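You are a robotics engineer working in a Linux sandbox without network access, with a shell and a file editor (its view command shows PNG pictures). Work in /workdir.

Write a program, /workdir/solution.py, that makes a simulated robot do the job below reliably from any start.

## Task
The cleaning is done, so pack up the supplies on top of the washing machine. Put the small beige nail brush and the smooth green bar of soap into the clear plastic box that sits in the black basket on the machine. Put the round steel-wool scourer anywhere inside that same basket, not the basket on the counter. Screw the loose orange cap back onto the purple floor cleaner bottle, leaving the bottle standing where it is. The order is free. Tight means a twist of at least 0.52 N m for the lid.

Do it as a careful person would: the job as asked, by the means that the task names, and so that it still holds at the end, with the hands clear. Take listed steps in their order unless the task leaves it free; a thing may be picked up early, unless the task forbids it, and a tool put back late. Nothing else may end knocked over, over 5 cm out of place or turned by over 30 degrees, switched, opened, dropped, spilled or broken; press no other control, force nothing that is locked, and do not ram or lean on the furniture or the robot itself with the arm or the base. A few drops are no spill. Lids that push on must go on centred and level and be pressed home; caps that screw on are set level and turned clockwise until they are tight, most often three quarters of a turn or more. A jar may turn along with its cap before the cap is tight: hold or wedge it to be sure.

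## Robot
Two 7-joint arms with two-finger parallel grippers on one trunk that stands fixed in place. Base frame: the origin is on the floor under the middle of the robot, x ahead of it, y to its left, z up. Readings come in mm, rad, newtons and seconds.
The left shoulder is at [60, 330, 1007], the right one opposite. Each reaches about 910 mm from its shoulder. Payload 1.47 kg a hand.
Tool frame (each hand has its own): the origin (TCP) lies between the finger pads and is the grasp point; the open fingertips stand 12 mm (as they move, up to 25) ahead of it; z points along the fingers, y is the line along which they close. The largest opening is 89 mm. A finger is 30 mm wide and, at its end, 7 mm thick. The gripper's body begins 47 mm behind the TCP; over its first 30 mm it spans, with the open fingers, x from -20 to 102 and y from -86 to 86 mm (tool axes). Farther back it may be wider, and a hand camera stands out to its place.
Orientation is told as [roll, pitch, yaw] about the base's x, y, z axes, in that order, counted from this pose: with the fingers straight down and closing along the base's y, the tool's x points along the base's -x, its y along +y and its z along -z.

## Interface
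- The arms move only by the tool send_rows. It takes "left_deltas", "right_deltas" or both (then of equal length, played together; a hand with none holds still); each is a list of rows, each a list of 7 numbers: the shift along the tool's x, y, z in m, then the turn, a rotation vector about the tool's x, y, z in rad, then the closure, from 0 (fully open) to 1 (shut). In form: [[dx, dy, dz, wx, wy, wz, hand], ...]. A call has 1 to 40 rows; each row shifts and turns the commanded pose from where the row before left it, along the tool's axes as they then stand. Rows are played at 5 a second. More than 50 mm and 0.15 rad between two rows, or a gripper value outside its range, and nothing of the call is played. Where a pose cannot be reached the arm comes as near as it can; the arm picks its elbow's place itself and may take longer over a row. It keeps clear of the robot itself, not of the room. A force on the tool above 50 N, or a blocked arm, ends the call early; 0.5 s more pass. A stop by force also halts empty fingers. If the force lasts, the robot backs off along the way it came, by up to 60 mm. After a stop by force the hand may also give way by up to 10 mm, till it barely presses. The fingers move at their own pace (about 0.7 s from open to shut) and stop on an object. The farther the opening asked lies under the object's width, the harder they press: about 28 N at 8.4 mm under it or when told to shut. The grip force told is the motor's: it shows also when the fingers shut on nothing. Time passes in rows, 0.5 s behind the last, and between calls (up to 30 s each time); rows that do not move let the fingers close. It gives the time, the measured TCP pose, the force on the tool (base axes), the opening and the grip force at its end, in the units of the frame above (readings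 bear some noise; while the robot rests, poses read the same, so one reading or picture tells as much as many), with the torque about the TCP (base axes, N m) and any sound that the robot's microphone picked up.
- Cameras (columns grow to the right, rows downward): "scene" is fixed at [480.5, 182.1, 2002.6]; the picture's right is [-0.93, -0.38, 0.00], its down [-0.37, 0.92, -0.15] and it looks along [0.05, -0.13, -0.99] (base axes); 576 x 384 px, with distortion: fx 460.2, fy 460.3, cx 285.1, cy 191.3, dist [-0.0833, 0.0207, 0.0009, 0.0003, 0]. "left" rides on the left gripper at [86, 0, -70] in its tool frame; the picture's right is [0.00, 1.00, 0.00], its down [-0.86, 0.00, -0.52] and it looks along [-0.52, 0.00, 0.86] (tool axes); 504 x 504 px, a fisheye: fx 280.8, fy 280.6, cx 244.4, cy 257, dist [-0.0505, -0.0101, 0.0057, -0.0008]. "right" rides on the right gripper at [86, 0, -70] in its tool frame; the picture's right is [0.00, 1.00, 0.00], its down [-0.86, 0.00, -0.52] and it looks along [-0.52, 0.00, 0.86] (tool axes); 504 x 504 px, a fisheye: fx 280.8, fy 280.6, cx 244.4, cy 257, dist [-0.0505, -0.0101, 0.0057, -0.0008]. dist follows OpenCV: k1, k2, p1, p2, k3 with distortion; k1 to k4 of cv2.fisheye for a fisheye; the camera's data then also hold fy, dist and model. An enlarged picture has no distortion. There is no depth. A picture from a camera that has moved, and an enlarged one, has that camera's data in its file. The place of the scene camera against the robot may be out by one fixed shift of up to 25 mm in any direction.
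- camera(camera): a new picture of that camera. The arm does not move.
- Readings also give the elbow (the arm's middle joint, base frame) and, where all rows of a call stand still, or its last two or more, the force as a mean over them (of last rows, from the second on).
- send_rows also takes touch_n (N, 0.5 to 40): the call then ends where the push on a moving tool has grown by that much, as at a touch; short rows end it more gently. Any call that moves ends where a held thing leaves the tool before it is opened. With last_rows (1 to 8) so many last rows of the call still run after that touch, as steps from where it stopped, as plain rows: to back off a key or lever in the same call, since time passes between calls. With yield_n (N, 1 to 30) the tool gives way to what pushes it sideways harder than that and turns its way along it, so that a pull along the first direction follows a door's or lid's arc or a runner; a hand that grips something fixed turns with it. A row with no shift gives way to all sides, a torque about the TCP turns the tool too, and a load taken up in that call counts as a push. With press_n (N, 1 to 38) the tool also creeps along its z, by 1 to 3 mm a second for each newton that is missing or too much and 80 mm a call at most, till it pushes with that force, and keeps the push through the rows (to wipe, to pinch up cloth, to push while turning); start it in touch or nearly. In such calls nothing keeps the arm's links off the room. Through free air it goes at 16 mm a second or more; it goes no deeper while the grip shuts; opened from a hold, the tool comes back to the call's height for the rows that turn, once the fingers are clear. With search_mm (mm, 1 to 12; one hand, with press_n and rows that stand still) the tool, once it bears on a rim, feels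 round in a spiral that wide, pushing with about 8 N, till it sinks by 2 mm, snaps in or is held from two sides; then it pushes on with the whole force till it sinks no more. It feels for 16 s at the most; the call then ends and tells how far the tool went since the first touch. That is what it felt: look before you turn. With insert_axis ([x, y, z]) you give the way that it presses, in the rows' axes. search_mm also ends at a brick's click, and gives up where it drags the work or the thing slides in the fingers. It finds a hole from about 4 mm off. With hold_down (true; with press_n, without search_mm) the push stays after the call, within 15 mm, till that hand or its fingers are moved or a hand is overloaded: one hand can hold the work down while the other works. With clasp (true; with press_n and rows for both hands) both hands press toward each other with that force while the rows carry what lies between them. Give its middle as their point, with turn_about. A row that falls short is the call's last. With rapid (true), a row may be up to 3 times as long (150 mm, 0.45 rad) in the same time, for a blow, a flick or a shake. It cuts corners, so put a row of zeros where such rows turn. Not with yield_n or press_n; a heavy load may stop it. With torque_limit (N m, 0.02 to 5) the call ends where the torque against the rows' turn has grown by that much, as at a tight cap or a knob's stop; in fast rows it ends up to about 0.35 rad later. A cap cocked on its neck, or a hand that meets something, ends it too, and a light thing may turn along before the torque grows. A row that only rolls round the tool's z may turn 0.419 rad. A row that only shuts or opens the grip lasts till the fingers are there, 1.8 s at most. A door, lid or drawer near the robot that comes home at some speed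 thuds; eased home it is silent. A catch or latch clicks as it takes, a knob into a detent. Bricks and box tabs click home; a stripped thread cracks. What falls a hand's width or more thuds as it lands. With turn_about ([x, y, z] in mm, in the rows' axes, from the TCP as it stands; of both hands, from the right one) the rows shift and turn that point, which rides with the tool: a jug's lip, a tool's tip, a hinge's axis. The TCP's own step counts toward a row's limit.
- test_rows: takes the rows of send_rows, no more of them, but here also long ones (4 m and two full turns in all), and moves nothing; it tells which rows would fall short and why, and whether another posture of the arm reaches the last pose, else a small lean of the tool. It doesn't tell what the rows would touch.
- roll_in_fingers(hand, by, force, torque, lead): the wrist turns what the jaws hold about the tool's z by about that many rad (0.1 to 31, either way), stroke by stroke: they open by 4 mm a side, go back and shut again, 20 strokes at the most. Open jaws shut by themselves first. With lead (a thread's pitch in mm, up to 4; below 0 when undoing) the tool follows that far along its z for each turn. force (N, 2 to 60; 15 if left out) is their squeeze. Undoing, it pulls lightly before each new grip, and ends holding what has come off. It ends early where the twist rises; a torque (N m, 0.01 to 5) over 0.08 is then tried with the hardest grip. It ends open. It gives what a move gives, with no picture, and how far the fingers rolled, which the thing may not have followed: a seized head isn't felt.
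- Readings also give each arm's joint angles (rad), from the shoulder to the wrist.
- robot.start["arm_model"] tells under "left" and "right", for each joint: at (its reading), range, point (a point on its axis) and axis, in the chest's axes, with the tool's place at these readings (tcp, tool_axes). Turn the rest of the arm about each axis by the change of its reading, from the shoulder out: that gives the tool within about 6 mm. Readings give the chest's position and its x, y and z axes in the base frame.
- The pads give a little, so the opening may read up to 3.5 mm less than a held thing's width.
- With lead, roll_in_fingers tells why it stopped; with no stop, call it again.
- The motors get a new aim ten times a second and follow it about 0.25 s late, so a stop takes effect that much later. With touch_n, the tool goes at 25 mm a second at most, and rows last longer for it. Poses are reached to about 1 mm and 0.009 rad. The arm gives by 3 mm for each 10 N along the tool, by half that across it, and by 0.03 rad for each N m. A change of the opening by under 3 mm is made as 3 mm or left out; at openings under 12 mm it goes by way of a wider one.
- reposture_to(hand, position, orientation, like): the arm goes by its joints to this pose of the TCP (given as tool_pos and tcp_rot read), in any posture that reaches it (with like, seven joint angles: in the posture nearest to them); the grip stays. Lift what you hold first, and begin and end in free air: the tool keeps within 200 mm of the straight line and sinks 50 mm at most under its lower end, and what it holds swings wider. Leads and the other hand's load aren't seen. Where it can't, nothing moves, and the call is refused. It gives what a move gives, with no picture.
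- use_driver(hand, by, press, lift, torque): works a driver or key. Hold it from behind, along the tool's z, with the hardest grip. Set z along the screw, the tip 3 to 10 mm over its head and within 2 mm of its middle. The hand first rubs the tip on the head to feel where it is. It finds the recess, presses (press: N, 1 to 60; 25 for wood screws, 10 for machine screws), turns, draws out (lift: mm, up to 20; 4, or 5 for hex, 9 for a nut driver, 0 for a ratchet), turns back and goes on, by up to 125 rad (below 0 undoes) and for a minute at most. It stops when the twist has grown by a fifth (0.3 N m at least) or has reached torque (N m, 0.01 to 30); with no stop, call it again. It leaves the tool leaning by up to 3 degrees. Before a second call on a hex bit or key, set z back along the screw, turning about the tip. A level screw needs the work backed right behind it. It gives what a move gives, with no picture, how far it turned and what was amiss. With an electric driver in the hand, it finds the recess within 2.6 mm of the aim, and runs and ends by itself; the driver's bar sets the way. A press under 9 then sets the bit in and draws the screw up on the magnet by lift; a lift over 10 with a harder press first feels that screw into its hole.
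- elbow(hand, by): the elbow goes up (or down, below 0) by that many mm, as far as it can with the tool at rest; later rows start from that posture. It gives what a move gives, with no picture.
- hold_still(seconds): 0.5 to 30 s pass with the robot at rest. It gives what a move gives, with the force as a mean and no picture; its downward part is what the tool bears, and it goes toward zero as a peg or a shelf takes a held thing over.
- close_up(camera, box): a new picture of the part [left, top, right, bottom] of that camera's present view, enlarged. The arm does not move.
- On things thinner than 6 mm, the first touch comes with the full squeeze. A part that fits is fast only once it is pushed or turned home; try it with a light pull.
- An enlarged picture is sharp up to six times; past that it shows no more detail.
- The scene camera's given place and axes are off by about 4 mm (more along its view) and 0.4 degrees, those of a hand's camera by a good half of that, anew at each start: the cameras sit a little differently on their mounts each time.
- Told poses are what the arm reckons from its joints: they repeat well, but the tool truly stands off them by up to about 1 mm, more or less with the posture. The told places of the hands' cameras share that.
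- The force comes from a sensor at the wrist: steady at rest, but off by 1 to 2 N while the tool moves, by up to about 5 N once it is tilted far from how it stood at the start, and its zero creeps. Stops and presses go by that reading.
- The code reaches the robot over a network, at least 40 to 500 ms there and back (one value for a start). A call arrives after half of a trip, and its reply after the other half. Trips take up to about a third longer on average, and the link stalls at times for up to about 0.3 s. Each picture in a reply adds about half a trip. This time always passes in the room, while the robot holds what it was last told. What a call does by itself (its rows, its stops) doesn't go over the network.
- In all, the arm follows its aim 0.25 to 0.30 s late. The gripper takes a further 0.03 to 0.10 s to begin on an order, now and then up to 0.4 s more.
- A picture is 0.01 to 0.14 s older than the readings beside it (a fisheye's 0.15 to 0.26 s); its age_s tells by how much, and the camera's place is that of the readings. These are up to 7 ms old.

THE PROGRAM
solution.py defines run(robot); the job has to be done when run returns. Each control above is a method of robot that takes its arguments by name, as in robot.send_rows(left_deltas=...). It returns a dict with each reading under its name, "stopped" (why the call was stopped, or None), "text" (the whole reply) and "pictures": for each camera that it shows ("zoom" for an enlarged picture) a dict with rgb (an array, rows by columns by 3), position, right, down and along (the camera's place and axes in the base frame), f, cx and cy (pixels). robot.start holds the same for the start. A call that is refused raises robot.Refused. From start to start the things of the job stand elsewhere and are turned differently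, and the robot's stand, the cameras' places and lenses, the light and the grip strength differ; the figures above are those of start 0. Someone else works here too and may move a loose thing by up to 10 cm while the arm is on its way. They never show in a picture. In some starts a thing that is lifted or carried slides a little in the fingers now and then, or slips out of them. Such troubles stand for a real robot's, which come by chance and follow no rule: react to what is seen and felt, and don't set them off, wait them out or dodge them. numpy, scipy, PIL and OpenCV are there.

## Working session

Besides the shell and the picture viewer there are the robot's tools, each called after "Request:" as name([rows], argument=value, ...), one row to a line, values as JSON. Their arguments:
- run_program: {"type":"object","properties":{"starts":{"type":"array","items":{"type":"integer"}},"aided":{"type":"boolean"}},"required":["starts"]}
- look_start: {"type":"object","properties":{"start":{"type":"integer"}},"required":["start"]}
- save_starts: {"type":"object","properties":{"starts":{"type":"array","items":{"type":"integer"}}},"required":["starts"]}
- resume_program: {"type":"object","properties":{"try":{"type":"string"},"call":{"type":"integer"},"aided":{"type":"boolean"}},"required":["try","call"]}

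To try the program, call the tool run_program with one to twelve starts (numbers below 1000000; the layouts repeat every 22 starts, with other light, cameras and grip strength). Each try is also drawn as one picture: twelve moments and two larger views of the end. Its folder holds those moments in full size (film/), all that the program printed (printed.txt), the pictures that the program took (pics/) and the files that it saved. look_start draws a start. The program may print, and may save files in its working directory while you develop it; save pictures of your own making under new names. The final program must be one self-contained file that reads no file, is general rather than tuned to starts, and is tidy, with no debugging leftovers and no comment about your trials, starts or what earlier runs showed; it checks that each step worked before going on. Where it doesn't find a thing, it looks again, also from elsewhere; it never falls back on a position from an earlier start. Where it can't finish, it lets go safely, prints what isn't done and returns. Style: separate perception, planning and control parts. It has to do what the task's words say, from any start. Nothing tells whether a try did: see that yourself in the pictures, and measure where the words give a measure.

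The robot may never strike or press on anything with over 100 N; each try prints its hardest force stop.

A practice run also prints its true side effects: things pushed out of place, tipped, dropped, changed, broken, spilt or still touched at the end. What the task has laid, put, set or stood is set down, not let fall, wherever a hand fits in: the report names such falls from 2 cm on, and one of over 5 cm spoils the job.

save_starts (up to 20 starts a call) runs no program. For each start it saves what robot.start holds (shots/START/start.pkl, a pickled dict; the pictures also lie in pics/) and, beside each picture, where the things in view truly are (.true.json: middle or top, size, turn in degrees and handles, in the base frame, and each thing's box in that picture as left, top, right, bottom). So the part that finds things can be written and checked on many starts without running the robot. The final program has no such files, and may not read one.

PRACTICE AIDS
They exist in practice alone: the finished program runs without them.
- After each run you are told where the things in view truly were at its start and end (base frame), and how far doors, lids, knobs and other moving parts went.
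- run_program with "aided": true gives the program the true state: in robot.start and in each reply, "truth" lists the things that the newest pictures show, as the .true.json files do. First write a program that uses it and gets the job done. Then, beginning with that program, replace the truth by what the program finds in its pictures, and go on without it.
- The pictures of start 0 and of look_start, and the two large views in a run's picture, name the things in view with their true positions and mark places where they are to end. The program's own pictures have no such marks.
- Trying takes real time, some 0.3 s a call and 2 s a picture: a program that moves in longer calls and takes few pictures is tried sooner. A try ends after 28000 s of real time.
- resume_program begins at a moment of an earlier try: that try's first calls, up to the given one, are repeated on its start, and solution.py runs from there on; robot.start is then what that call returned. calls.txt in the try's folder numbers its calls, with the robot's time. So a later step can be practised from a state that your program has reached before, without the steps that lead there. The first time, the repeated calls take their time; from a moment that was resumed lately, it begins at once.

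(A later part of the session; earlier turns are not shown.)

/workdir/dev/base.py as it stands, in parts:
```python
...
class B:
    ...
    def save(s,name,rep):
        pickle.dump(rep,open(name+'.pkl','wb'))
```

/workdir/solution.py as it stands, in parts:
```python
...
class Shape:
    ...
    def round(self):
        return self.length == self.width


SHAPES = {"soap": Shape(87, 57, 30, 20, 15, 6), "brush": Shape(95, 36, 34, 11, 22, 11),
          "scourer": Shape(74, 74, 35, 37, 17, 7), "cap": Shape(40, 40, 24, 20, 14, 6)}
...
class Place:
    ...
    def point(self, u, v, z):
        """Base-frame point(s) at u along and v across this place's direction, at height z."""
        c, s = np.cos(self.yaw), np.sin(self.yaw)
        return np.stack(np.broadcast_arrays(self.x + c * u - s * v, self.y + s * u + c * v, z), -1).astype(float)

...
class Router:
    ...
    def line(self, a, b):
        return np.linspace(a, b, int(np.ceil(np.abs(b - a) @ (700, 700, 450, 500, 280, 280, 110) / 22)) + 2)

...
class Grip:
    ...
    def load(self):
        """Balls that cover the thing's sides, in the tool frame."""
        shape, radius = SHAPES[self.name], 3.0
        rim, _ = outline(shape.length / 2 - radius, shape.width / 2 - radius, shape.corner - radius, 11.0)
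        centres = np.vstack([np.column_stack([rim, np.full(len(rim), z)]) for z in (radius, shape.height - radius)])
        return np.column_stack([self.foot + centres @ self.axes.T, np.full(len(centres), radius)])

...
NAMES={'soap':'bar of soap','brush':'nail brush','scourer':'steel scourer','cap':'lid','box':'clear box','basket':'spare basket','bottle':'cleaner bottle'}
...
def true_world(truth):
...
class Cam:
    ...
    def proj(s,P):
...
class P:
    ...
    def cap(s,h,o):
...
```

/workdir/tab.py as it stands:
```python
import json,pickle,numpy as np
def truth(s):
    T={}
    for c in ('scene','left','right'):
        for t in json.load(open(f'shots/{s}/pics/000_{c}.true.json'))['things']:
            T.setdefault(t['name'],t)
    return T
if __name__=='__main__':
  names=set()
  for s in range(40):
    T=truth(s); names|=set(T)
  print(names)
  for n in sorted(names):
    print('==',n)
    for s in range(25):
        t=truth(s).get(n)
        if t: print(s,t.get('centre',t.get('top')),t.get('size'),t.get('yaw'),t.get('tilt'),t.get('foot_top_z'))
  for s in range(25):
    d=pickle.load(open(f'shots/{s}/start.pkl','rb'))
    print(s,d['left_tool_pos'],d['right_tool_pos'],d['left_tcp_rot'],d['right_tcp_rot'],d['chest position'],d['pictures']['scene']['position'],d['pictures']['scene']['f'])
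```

```bash
cd /workdir
cat > dev/data.py <<'E'
import sys,glob,pickle,json,numpy as np,cv2; sys.path.insert(0,'/workdir'); sys.path.insert(0,'/workdir/dev')
import tab
def shot(s): return pickle.load(open(f'/workdir/shots/{s}/start.pkl','rb'))
def dumps(pat='*',runs='*'): 
    for f in sorted(glob.glob(f'/workdir/runs/{runs}/s[0-9][0-9]_{pat}.pkl')): yield f,pickle.load(open(f,'rb'))
E
cat > dev/c1.py <<'E'
from data import *
from solution import *
from PIL import Image, ImageDraw
cols={'soap':(0,200,0),'brush':(200,140,90),'cap':(255,90,0),'bottle':(160,0,200),'white':(0,0,0),'yellow':(220,200,0),'tan':(90,60,30),'panel':(0,150,255)}
pts=[]
for s in range(40):
    st=shot(s); w=true_world(list(tab.truth(s).values())); m=w.machine
    for cn in ('scene','left','right'):
        c=Cam(st['pictures'][cn]); seen={t['name'] for t in json.load(open(f'shots/{s}/pics/000_{cn}.true.json'))['things']}
        def col(P):
            u=c.proj(P).round().astype(int).reshape(-1,2); H,W=c.rgb.shape[:2]
            if (u<0).any() or (u[:,0]>=W).any() or (u[:,1]>=H).any(): return None
            return np.median(c.rgb[u[:,1],u[:,0]].astype(float),0)
        g=np.linspace(-1,1,7); r={}
        for n in ('soap','brush','cap'):
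            if NAMES[n] in seen: r[n]=col(w.things[n].point(g*SHAPES[n].length*.2,0,850+SHAPES[n].height))
        if 'cleaner bottle' in seen: r['bottle']=col(w.bottle.point(np.array([-36,-33,33,36]),0,1035))
        r['white']=col(m.point(-178,g*70,858)); r['yellow']=col(m.point(g*40+150,-265,850)); r['tan']=col(m.point(g*40-120,265,850)); r['panel']=col(m.point(-240,g*10+75,850))
        pts.append((s,cn,r))
im=Image.new('RGB',(1600,800),'white'); d=ImageDraw.Draw(im)
def f(v): v=v+4; return np.array([np.log(v[0]/v[1]),np.log(v[2]/v[1])])
for k in (0,1):
    for t in np.arange(-1,1.5,.5): d.line([(k*800+300+t*300,0),(k*800+300+t*300,800)],fill=(220,220,220)); 
    for t in np.arange(-1.5,1.5,.5): d.line([(k*800,330-t*250),(k*800+800,330-t*250)],fill=(220,220,220)); d.text((k*800,330-t*250),str(t),fill='black')
    for s,cn,r in pts:
        if r['white'] is None or r['white'].min()<50: continue
        for n,v in r.items():
            if v is None: continue
            a=f(v)-k*f(r['white']); x,y=k*800+300+a[0]*300,330-a[1]*250
            (d.ellipse if cn=='scene' else d.rectangle)([x-3,y-3,x+3,y+3],outline=cols[n],fill=cols[n] if cn=='scene' else None)
im.save('/tmp/m.png')
for s,cn,r in pts:
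    if cn=='scene' and s%3==0 or s==8: print(s,cn,{n:None if v is None else v.astype(int).tolist() for n,v in r.items() if n in('white','brush','cap')})
E
cd dev; sed -i 's#f.shots/#f"/workdir/shots/#;' /dev/null; cd ..; PYTHONPATH=dev python3 dev/c1.py
```

```text
sed: couldn't edit /dev/null: not a regular file
Traceback (most recent call last):
  File "/workdir/dev/c1.py", line 1, in <module>
    from data import *
  File "/workdir/dev/data.py", line 1, in <module>
    import sys,glob,pickle,json,numpy as np,cv2; sys.path.insert(0,'/workdir'); sys.path.insert(0,'/workdir/dev')
    ^^^^^^^^^^^^^^^^^^^^^^^^^^^^^^^^^^^^^^^^^^^
ModuleNotFoundError: No module named 'cv2'
```

View /tmp/m.png

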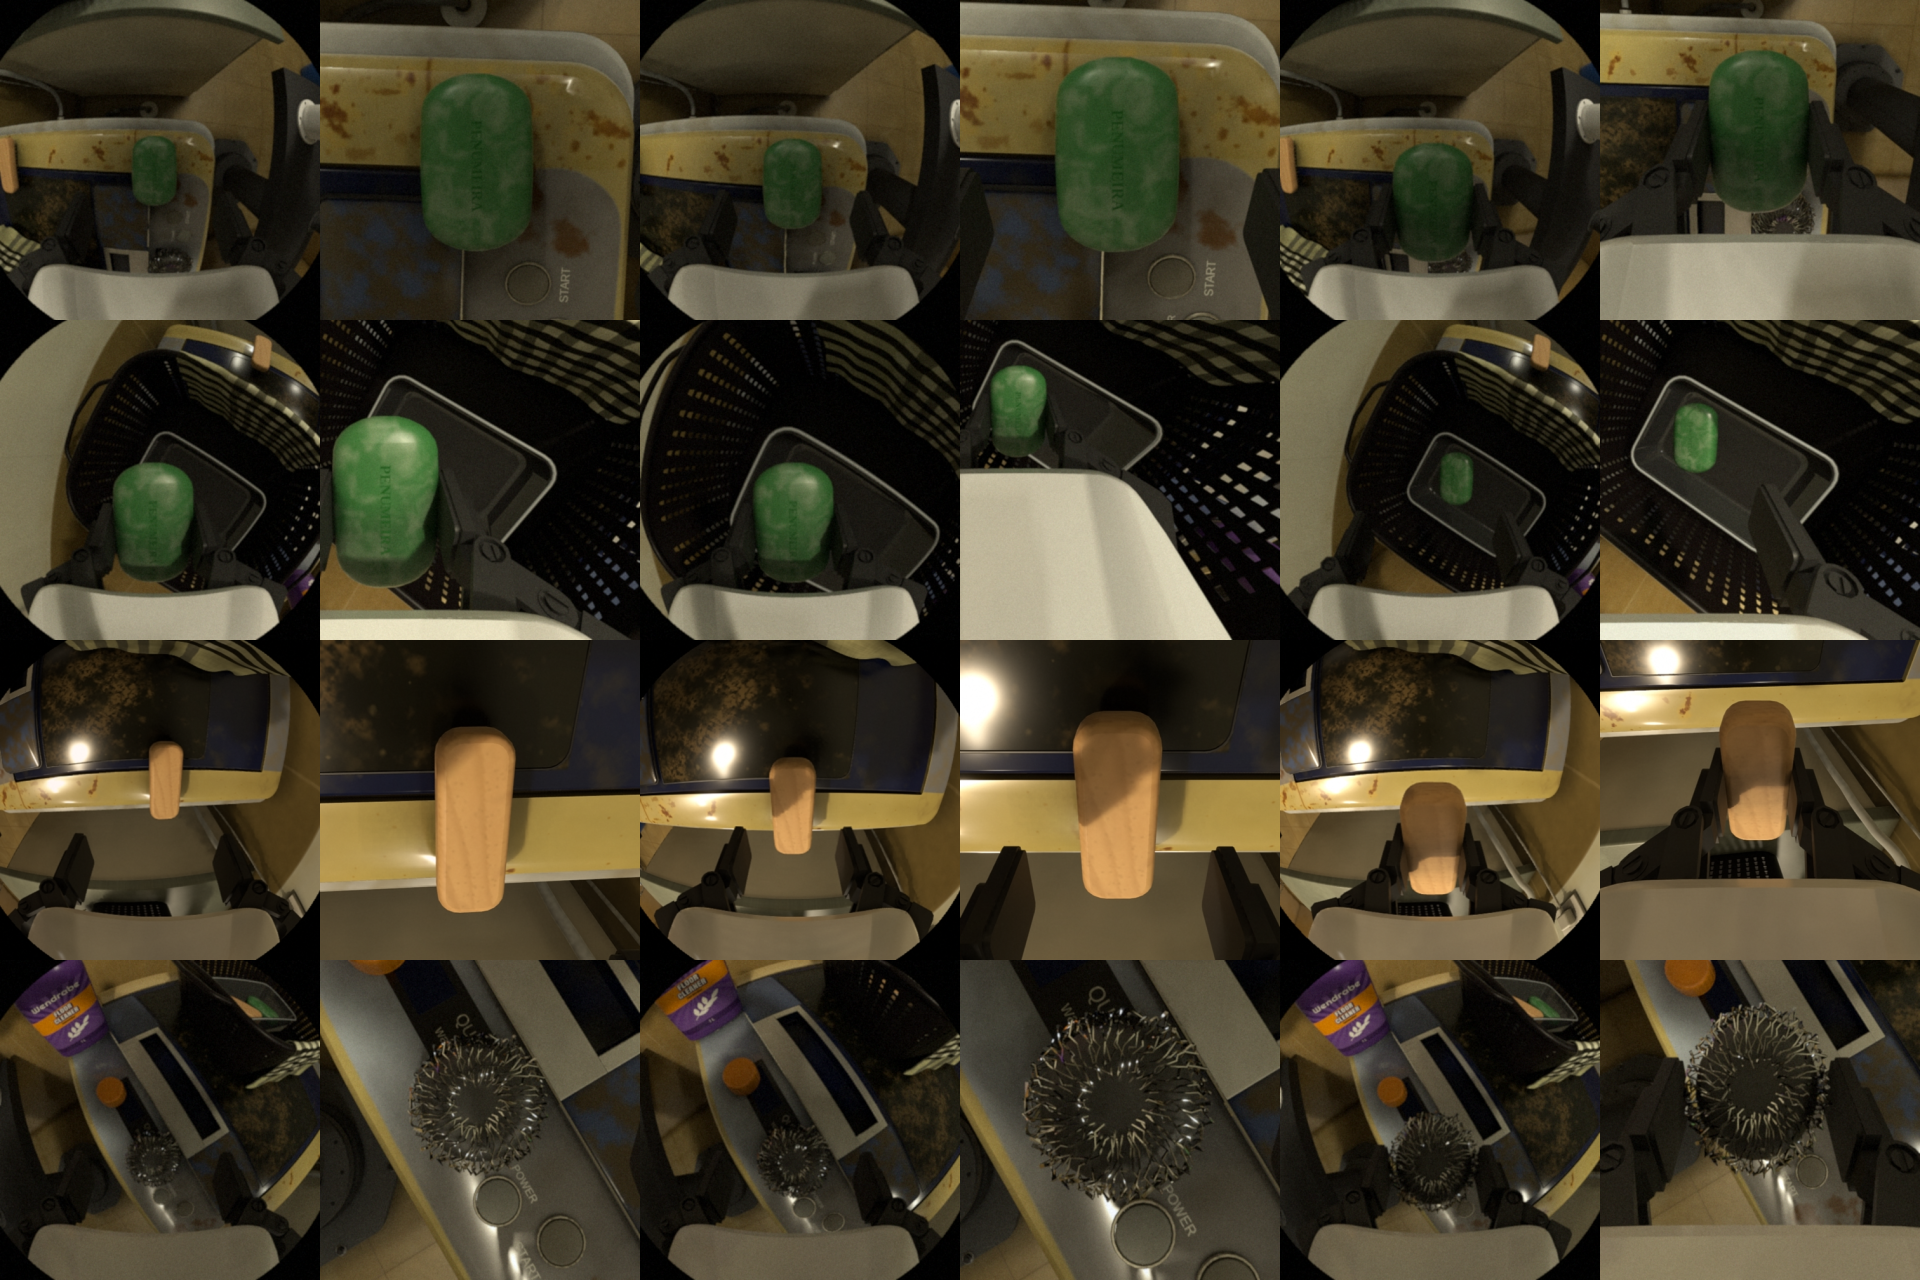

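```bash
cd /workdir; python3 dev/c1.py
```

```text
0 scene {'brush': [164, 124, 68], 'cap': [103, 58, 5], 'white': [50, 48, 40]}
3 scene {'brush': [98, 79, 36], 'cap': [64, 55, 40], 'white': [17, 13, 5]}
6 scene {'brush': [166, 122, 73], 'cap': [181, 106, 21], 'white': [116, 108, 94]}
8 scene {'brush': [137, 116, 72], 'white': [137, 145, 127]}
8 left {'brush': [15, 11, 8], 'white': [132, 121, 95]}
8 right {'brush': [17, 15, 10], 'white': [87, 78, 60]}
9 scene {'brush': [154, 117, 69], 'white': [173, 163, 135]}
12 scene {'brush': [158, 117, 66], 'cap': [204, 119, 12], 'white': [142, 132, 110]}
15 scene {'brush': [174, 129, 71], 'cap': [193, 116, 20], 'white': [180, 169, 142]}
18 scene {'brush': [147, 105, 59], 'white': [76, 72, 62]}
21 scene {'brush': [252, 187, 109], 'cap': [251, 171, 81], 'white': [163, 151, 132]}
24 scene {'brush': [163, 121, 67], 'cap': [195, 114, 16], 'white': [92, 88, 75]}
27 scene {'brush': [154, 113, 64], 'cap': [175, 108, 65], 'white': [91, 86, 74]}
30 scene {'brush': [185, 132, 74], 'cap': [216, 122, 21], 'white': [161, 146, 120]}
33 scene {'brush': [152, 110, 64], 'cap': [183, 108, 38], 'white': [52, 46, 37]}
36 scene {'brush': [163, 121, 71], 'cap': [210, 124, 22], 'white': [169, 158, 130]}
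39 scene {'brush': [192, 150, 87], 'cap': [234, 145, 34], 'white': [114, 114, 105]}
```

View /tmp/m.png

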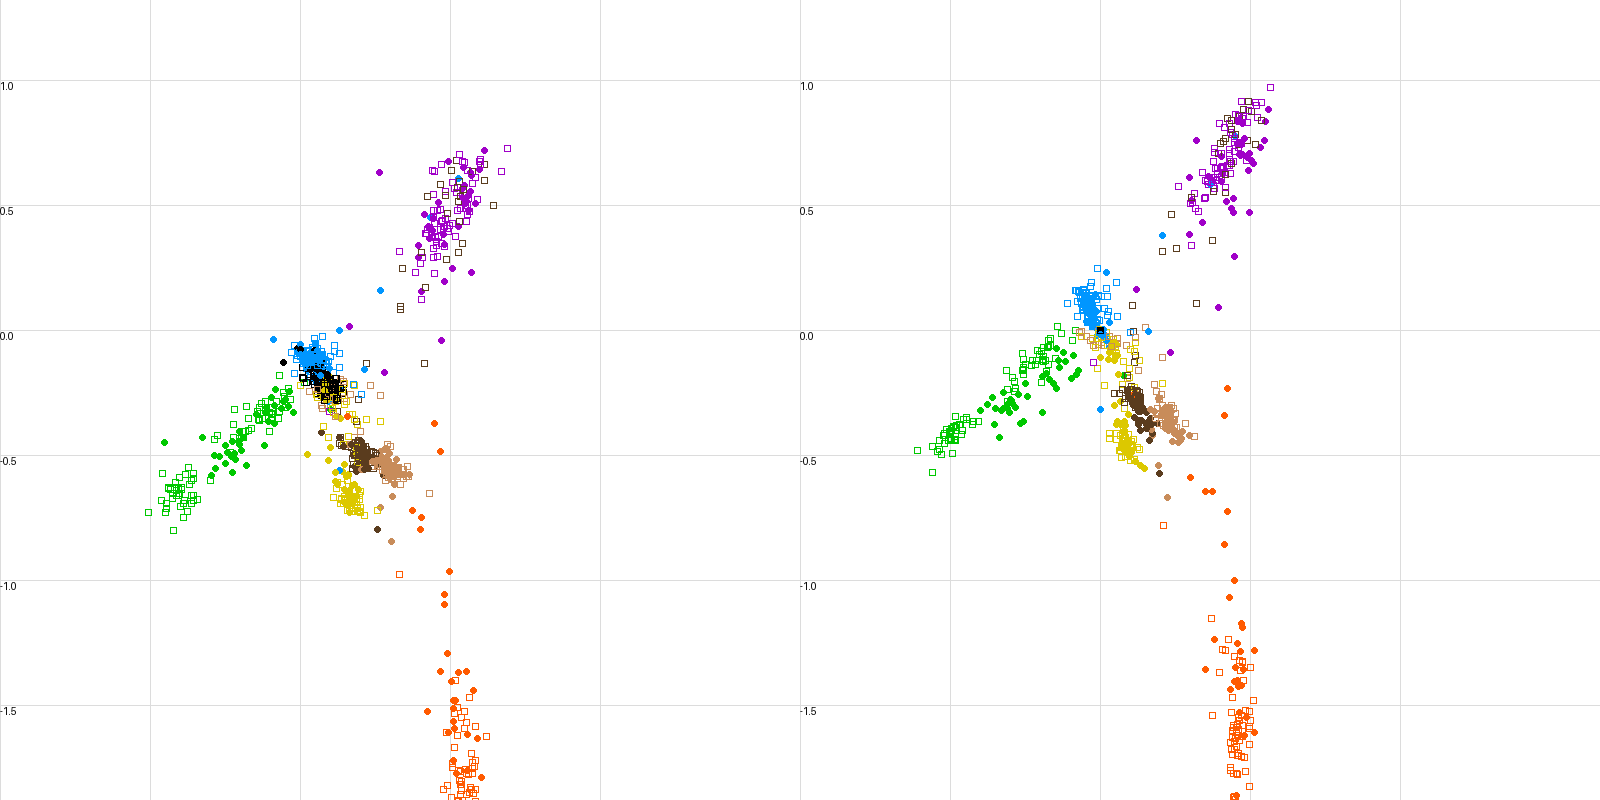

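```bash
cd /workdir; cat > dev/c2.py <<'E'
from data import *
from solution import *
from PIL import Image
U,V=np.meshgrid(np.arange(340,-340,-.8),np.arange(360,-360,-.8),indexing='ij'); ims=[]; off=[]
for s in range(40):
    st=shot(s); w=true_world(list(tab.truth(s).values())); m=w.machine
    c=Cam(st['pictures']['scene']); uv=c.proj(m.point(U,V,850.)).astype(np.float32)
    im=cv2.remap(c.rgb,uv[...,0],uv[...,1],cv2.INTER_CUBIC).astype(np.float32); ims.append(im/np.percentile(im,90)*150)
M=np.median(ims,0)
for it in range(2):
  al=[]; off=[]
  for im in ims:
    W=np.eye(2,3,dtype=np.float32)
    try: _,W=cv2.findTransformECC(M.mean(2).astype(np.float32),im.mean(2),W,cv2.MOTION_TRANSLATION,(3,50,1e-4),((abs(U)<290)&(abs(V)<300)&((U<-100)|(V<-130))).astype(np.uint8),5)
    except: pass
    off.append(W[:,2]*.8); al.append(cv2.warpAffine(im,W,im.shape[1::-1],flags=cv2.INTER_LINEAR|cv2.WARP_INVERSE_MAP))
  M=np.median(al,0)
print(np.round(off,0).T)
I=np.clip(M,0,255).astype(np.uint8).copy()
for u in range(-300,301,50):
    y=int((340-u)/.8); I[y,::8]=(0,255,255); cv2.putText(I,str(u),(0,y),0,.4,(255,255,0))
for v in range(-350,351,50):
    x=int((360-v)/.8); I[::8,x]=(0,255,255); cv2.putText(I,str(v),(x-12,10),0,.4,(255,255,0))
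Image.fromarray(I).save('/tmp/m.png'); np.save('/tmp/top.npy',M)
E
python3 dev/c2.py
```

```text
[[ -4.   8.   5.   1.  11.  14.   8.  12.  -4.  -4. -12. -11.  -3. -16.  -7. -10.  -2.  12. -17.  -5.  -5.   8.   1. -11.   1.   9.   1. -13.  19.  -3.  14.
    5.  16.   1.   1.   3.   6. -11. -12.  -0.]
 [ -9.   9.  15. -25.  -4.   1.  -4.   0.   7.   8.  12. -10.   2. -11.   1.  -1.   3.  -8. -11.   1.   8.  -9. -15.  -2.  -9. -13.   5. -12.   1.  10.  -1.
    9. -10. -17.  12.  14.   7.  -2.   7. -13.]]
```

View /tmp/m.png

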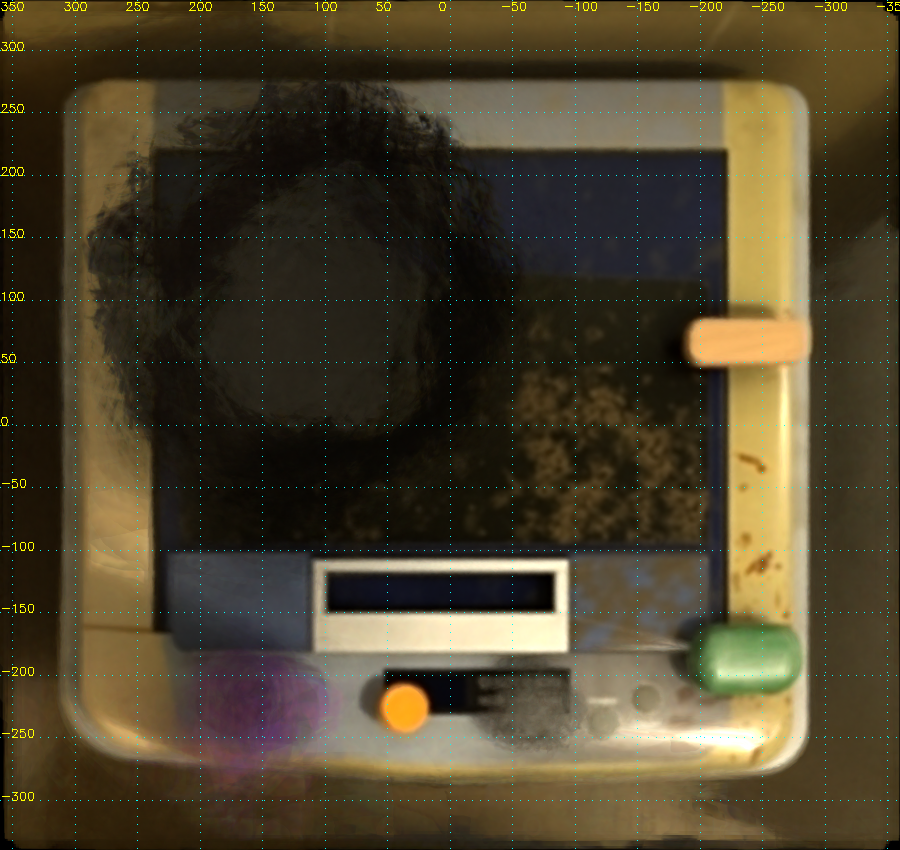

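```bash
cd /workdir && ls -la . src dev && wc -l src/*.py
```

```text
.:
total 104
drwxr-xr-x  9 agent agent  4096 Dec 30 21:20 .
drwxr-xr-x 22 root  root   4096 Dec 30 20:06 ..
drwxr-xr-x  2 agent agent  4096 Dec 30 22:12 __pycache__
drwxr-xr-x  2 agent agent  4096 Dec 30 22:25 dev
drwxr-xr-x  2 agent agent  4096 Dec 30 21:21 pics
-rwxr-xr-x  1 agent agent   136 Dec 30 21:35 probe.sh
drwxr-xr-x 15 agent agent  4096 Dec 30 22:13 runs
drwxr-xr-x 42 agent agent  4096 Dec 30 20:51 shots
-rw-r--r--  1 agent agent 53355 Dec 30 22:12 solution.py
drwxr-xr-x  2 agent agent  4096 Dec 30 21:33 src
drwxr-xr-x  3 agent agent  4096 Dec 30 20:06 start0
-rw-r--r--  1 agent agent   785 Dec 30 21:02 tab.py

dev:
total 108
drwxr-xr-x 2 agent agent 4096 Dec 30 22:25 .
drwxr-xr-x 9 agent agent 4096 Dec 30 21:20 ..
-rw-r--r-- 1 agent agent 1905 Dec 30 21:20 aid.py
-rw-r--r-- 1 agent agent 1663 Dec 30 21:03 base.py
-rw-r--r-- 1 agent agent 2191 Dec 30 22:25 c1.py
-rw-r--r-- 1 agent agent 1271 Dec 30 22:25 c2.py
-rw-r--r-- 1 agent agent 2205 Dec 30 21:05 cam.py
-rw-r--r-- 1 agent agent  340 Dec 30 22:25 data.py
-rw-r--r-- 1 agent agent 3358 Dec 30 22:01 fake.py
-rw-r--r-- 1 agent agent 1742 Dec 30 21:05 kin.py
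-rw-r--r-- 1 agent agent  512 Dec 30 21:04 mont.py
-rw-r--r-- 1 agent agent 3035 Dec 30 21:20 p1.py
-rw-r--r-- 1 agent agent 4891 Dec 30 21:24 p2.py
-rw-r--r-- 1 agent agent 8358 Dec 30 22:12 p3.py
-rw-r--r-- 1 agent agent  978 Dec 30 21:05 t1.py
-rw-r--r-- 1 agent agent 1165 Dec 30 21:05 t2.py
-rw-r--r-- 1 agent agent 1198 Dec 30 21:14 t3.py
-rw-r--r-- 1 agent agent 2049 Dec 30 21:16 t4.py
-rw-r--r-- 1 agent agent 1224 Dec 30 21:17 t5.py
-rw-r--r-- 1 agent agent  695 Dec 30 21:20 t6.py
-rw-r--r-- 1 agent agent 1366 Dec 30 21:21 t7.py
-rw-r--r-- 1 agent agent  805 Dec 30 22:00 t8.py
-rw-r--r-- 1 agent agent 1509 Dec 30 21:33 t9.py
-rw-r--r-- 1 agent agent  750 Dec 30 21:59 view.py

src:
total 64
drwxr-xr-x 2 agent agent  4096 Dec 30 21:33 .
drwxr-xr-x 9 agent agent  4096 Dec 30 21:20 ..
-rw-r--r-- 1 agent agent   474 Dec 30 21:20 a_head.py
-rw-r--r-- 1 agent agent  1824 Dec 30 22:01 b_things.py
-rw-r--r-- 1 agent agent  3529 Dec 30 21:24 c_geometry.py
-rw-r--r-- 1 agent agent  8174 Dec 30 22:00 e1_kinematics.py
-rw-r--r-- 1 agent agent 10127 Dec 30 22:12 e2_world.py
-rw-r--r-- 1 agent agent  8507 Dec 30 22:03 e3_carry.py
-rw-r--r-- 1 agent agent  4910 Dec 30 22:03 e4_bottle.py
-rw-r--r-- 1 agent agent  3342 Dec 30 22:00 f1_control.py
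   14 src/a_head.py
   41 src/b_things.py
   88 src/c_geometry.py
  148 src/e1_kinematics.py
  202 src/e2_world.py
  167 src/e3_carry.py
   80 src/e4_bottle.py
   79 src/f1_control.py
  819 total
```

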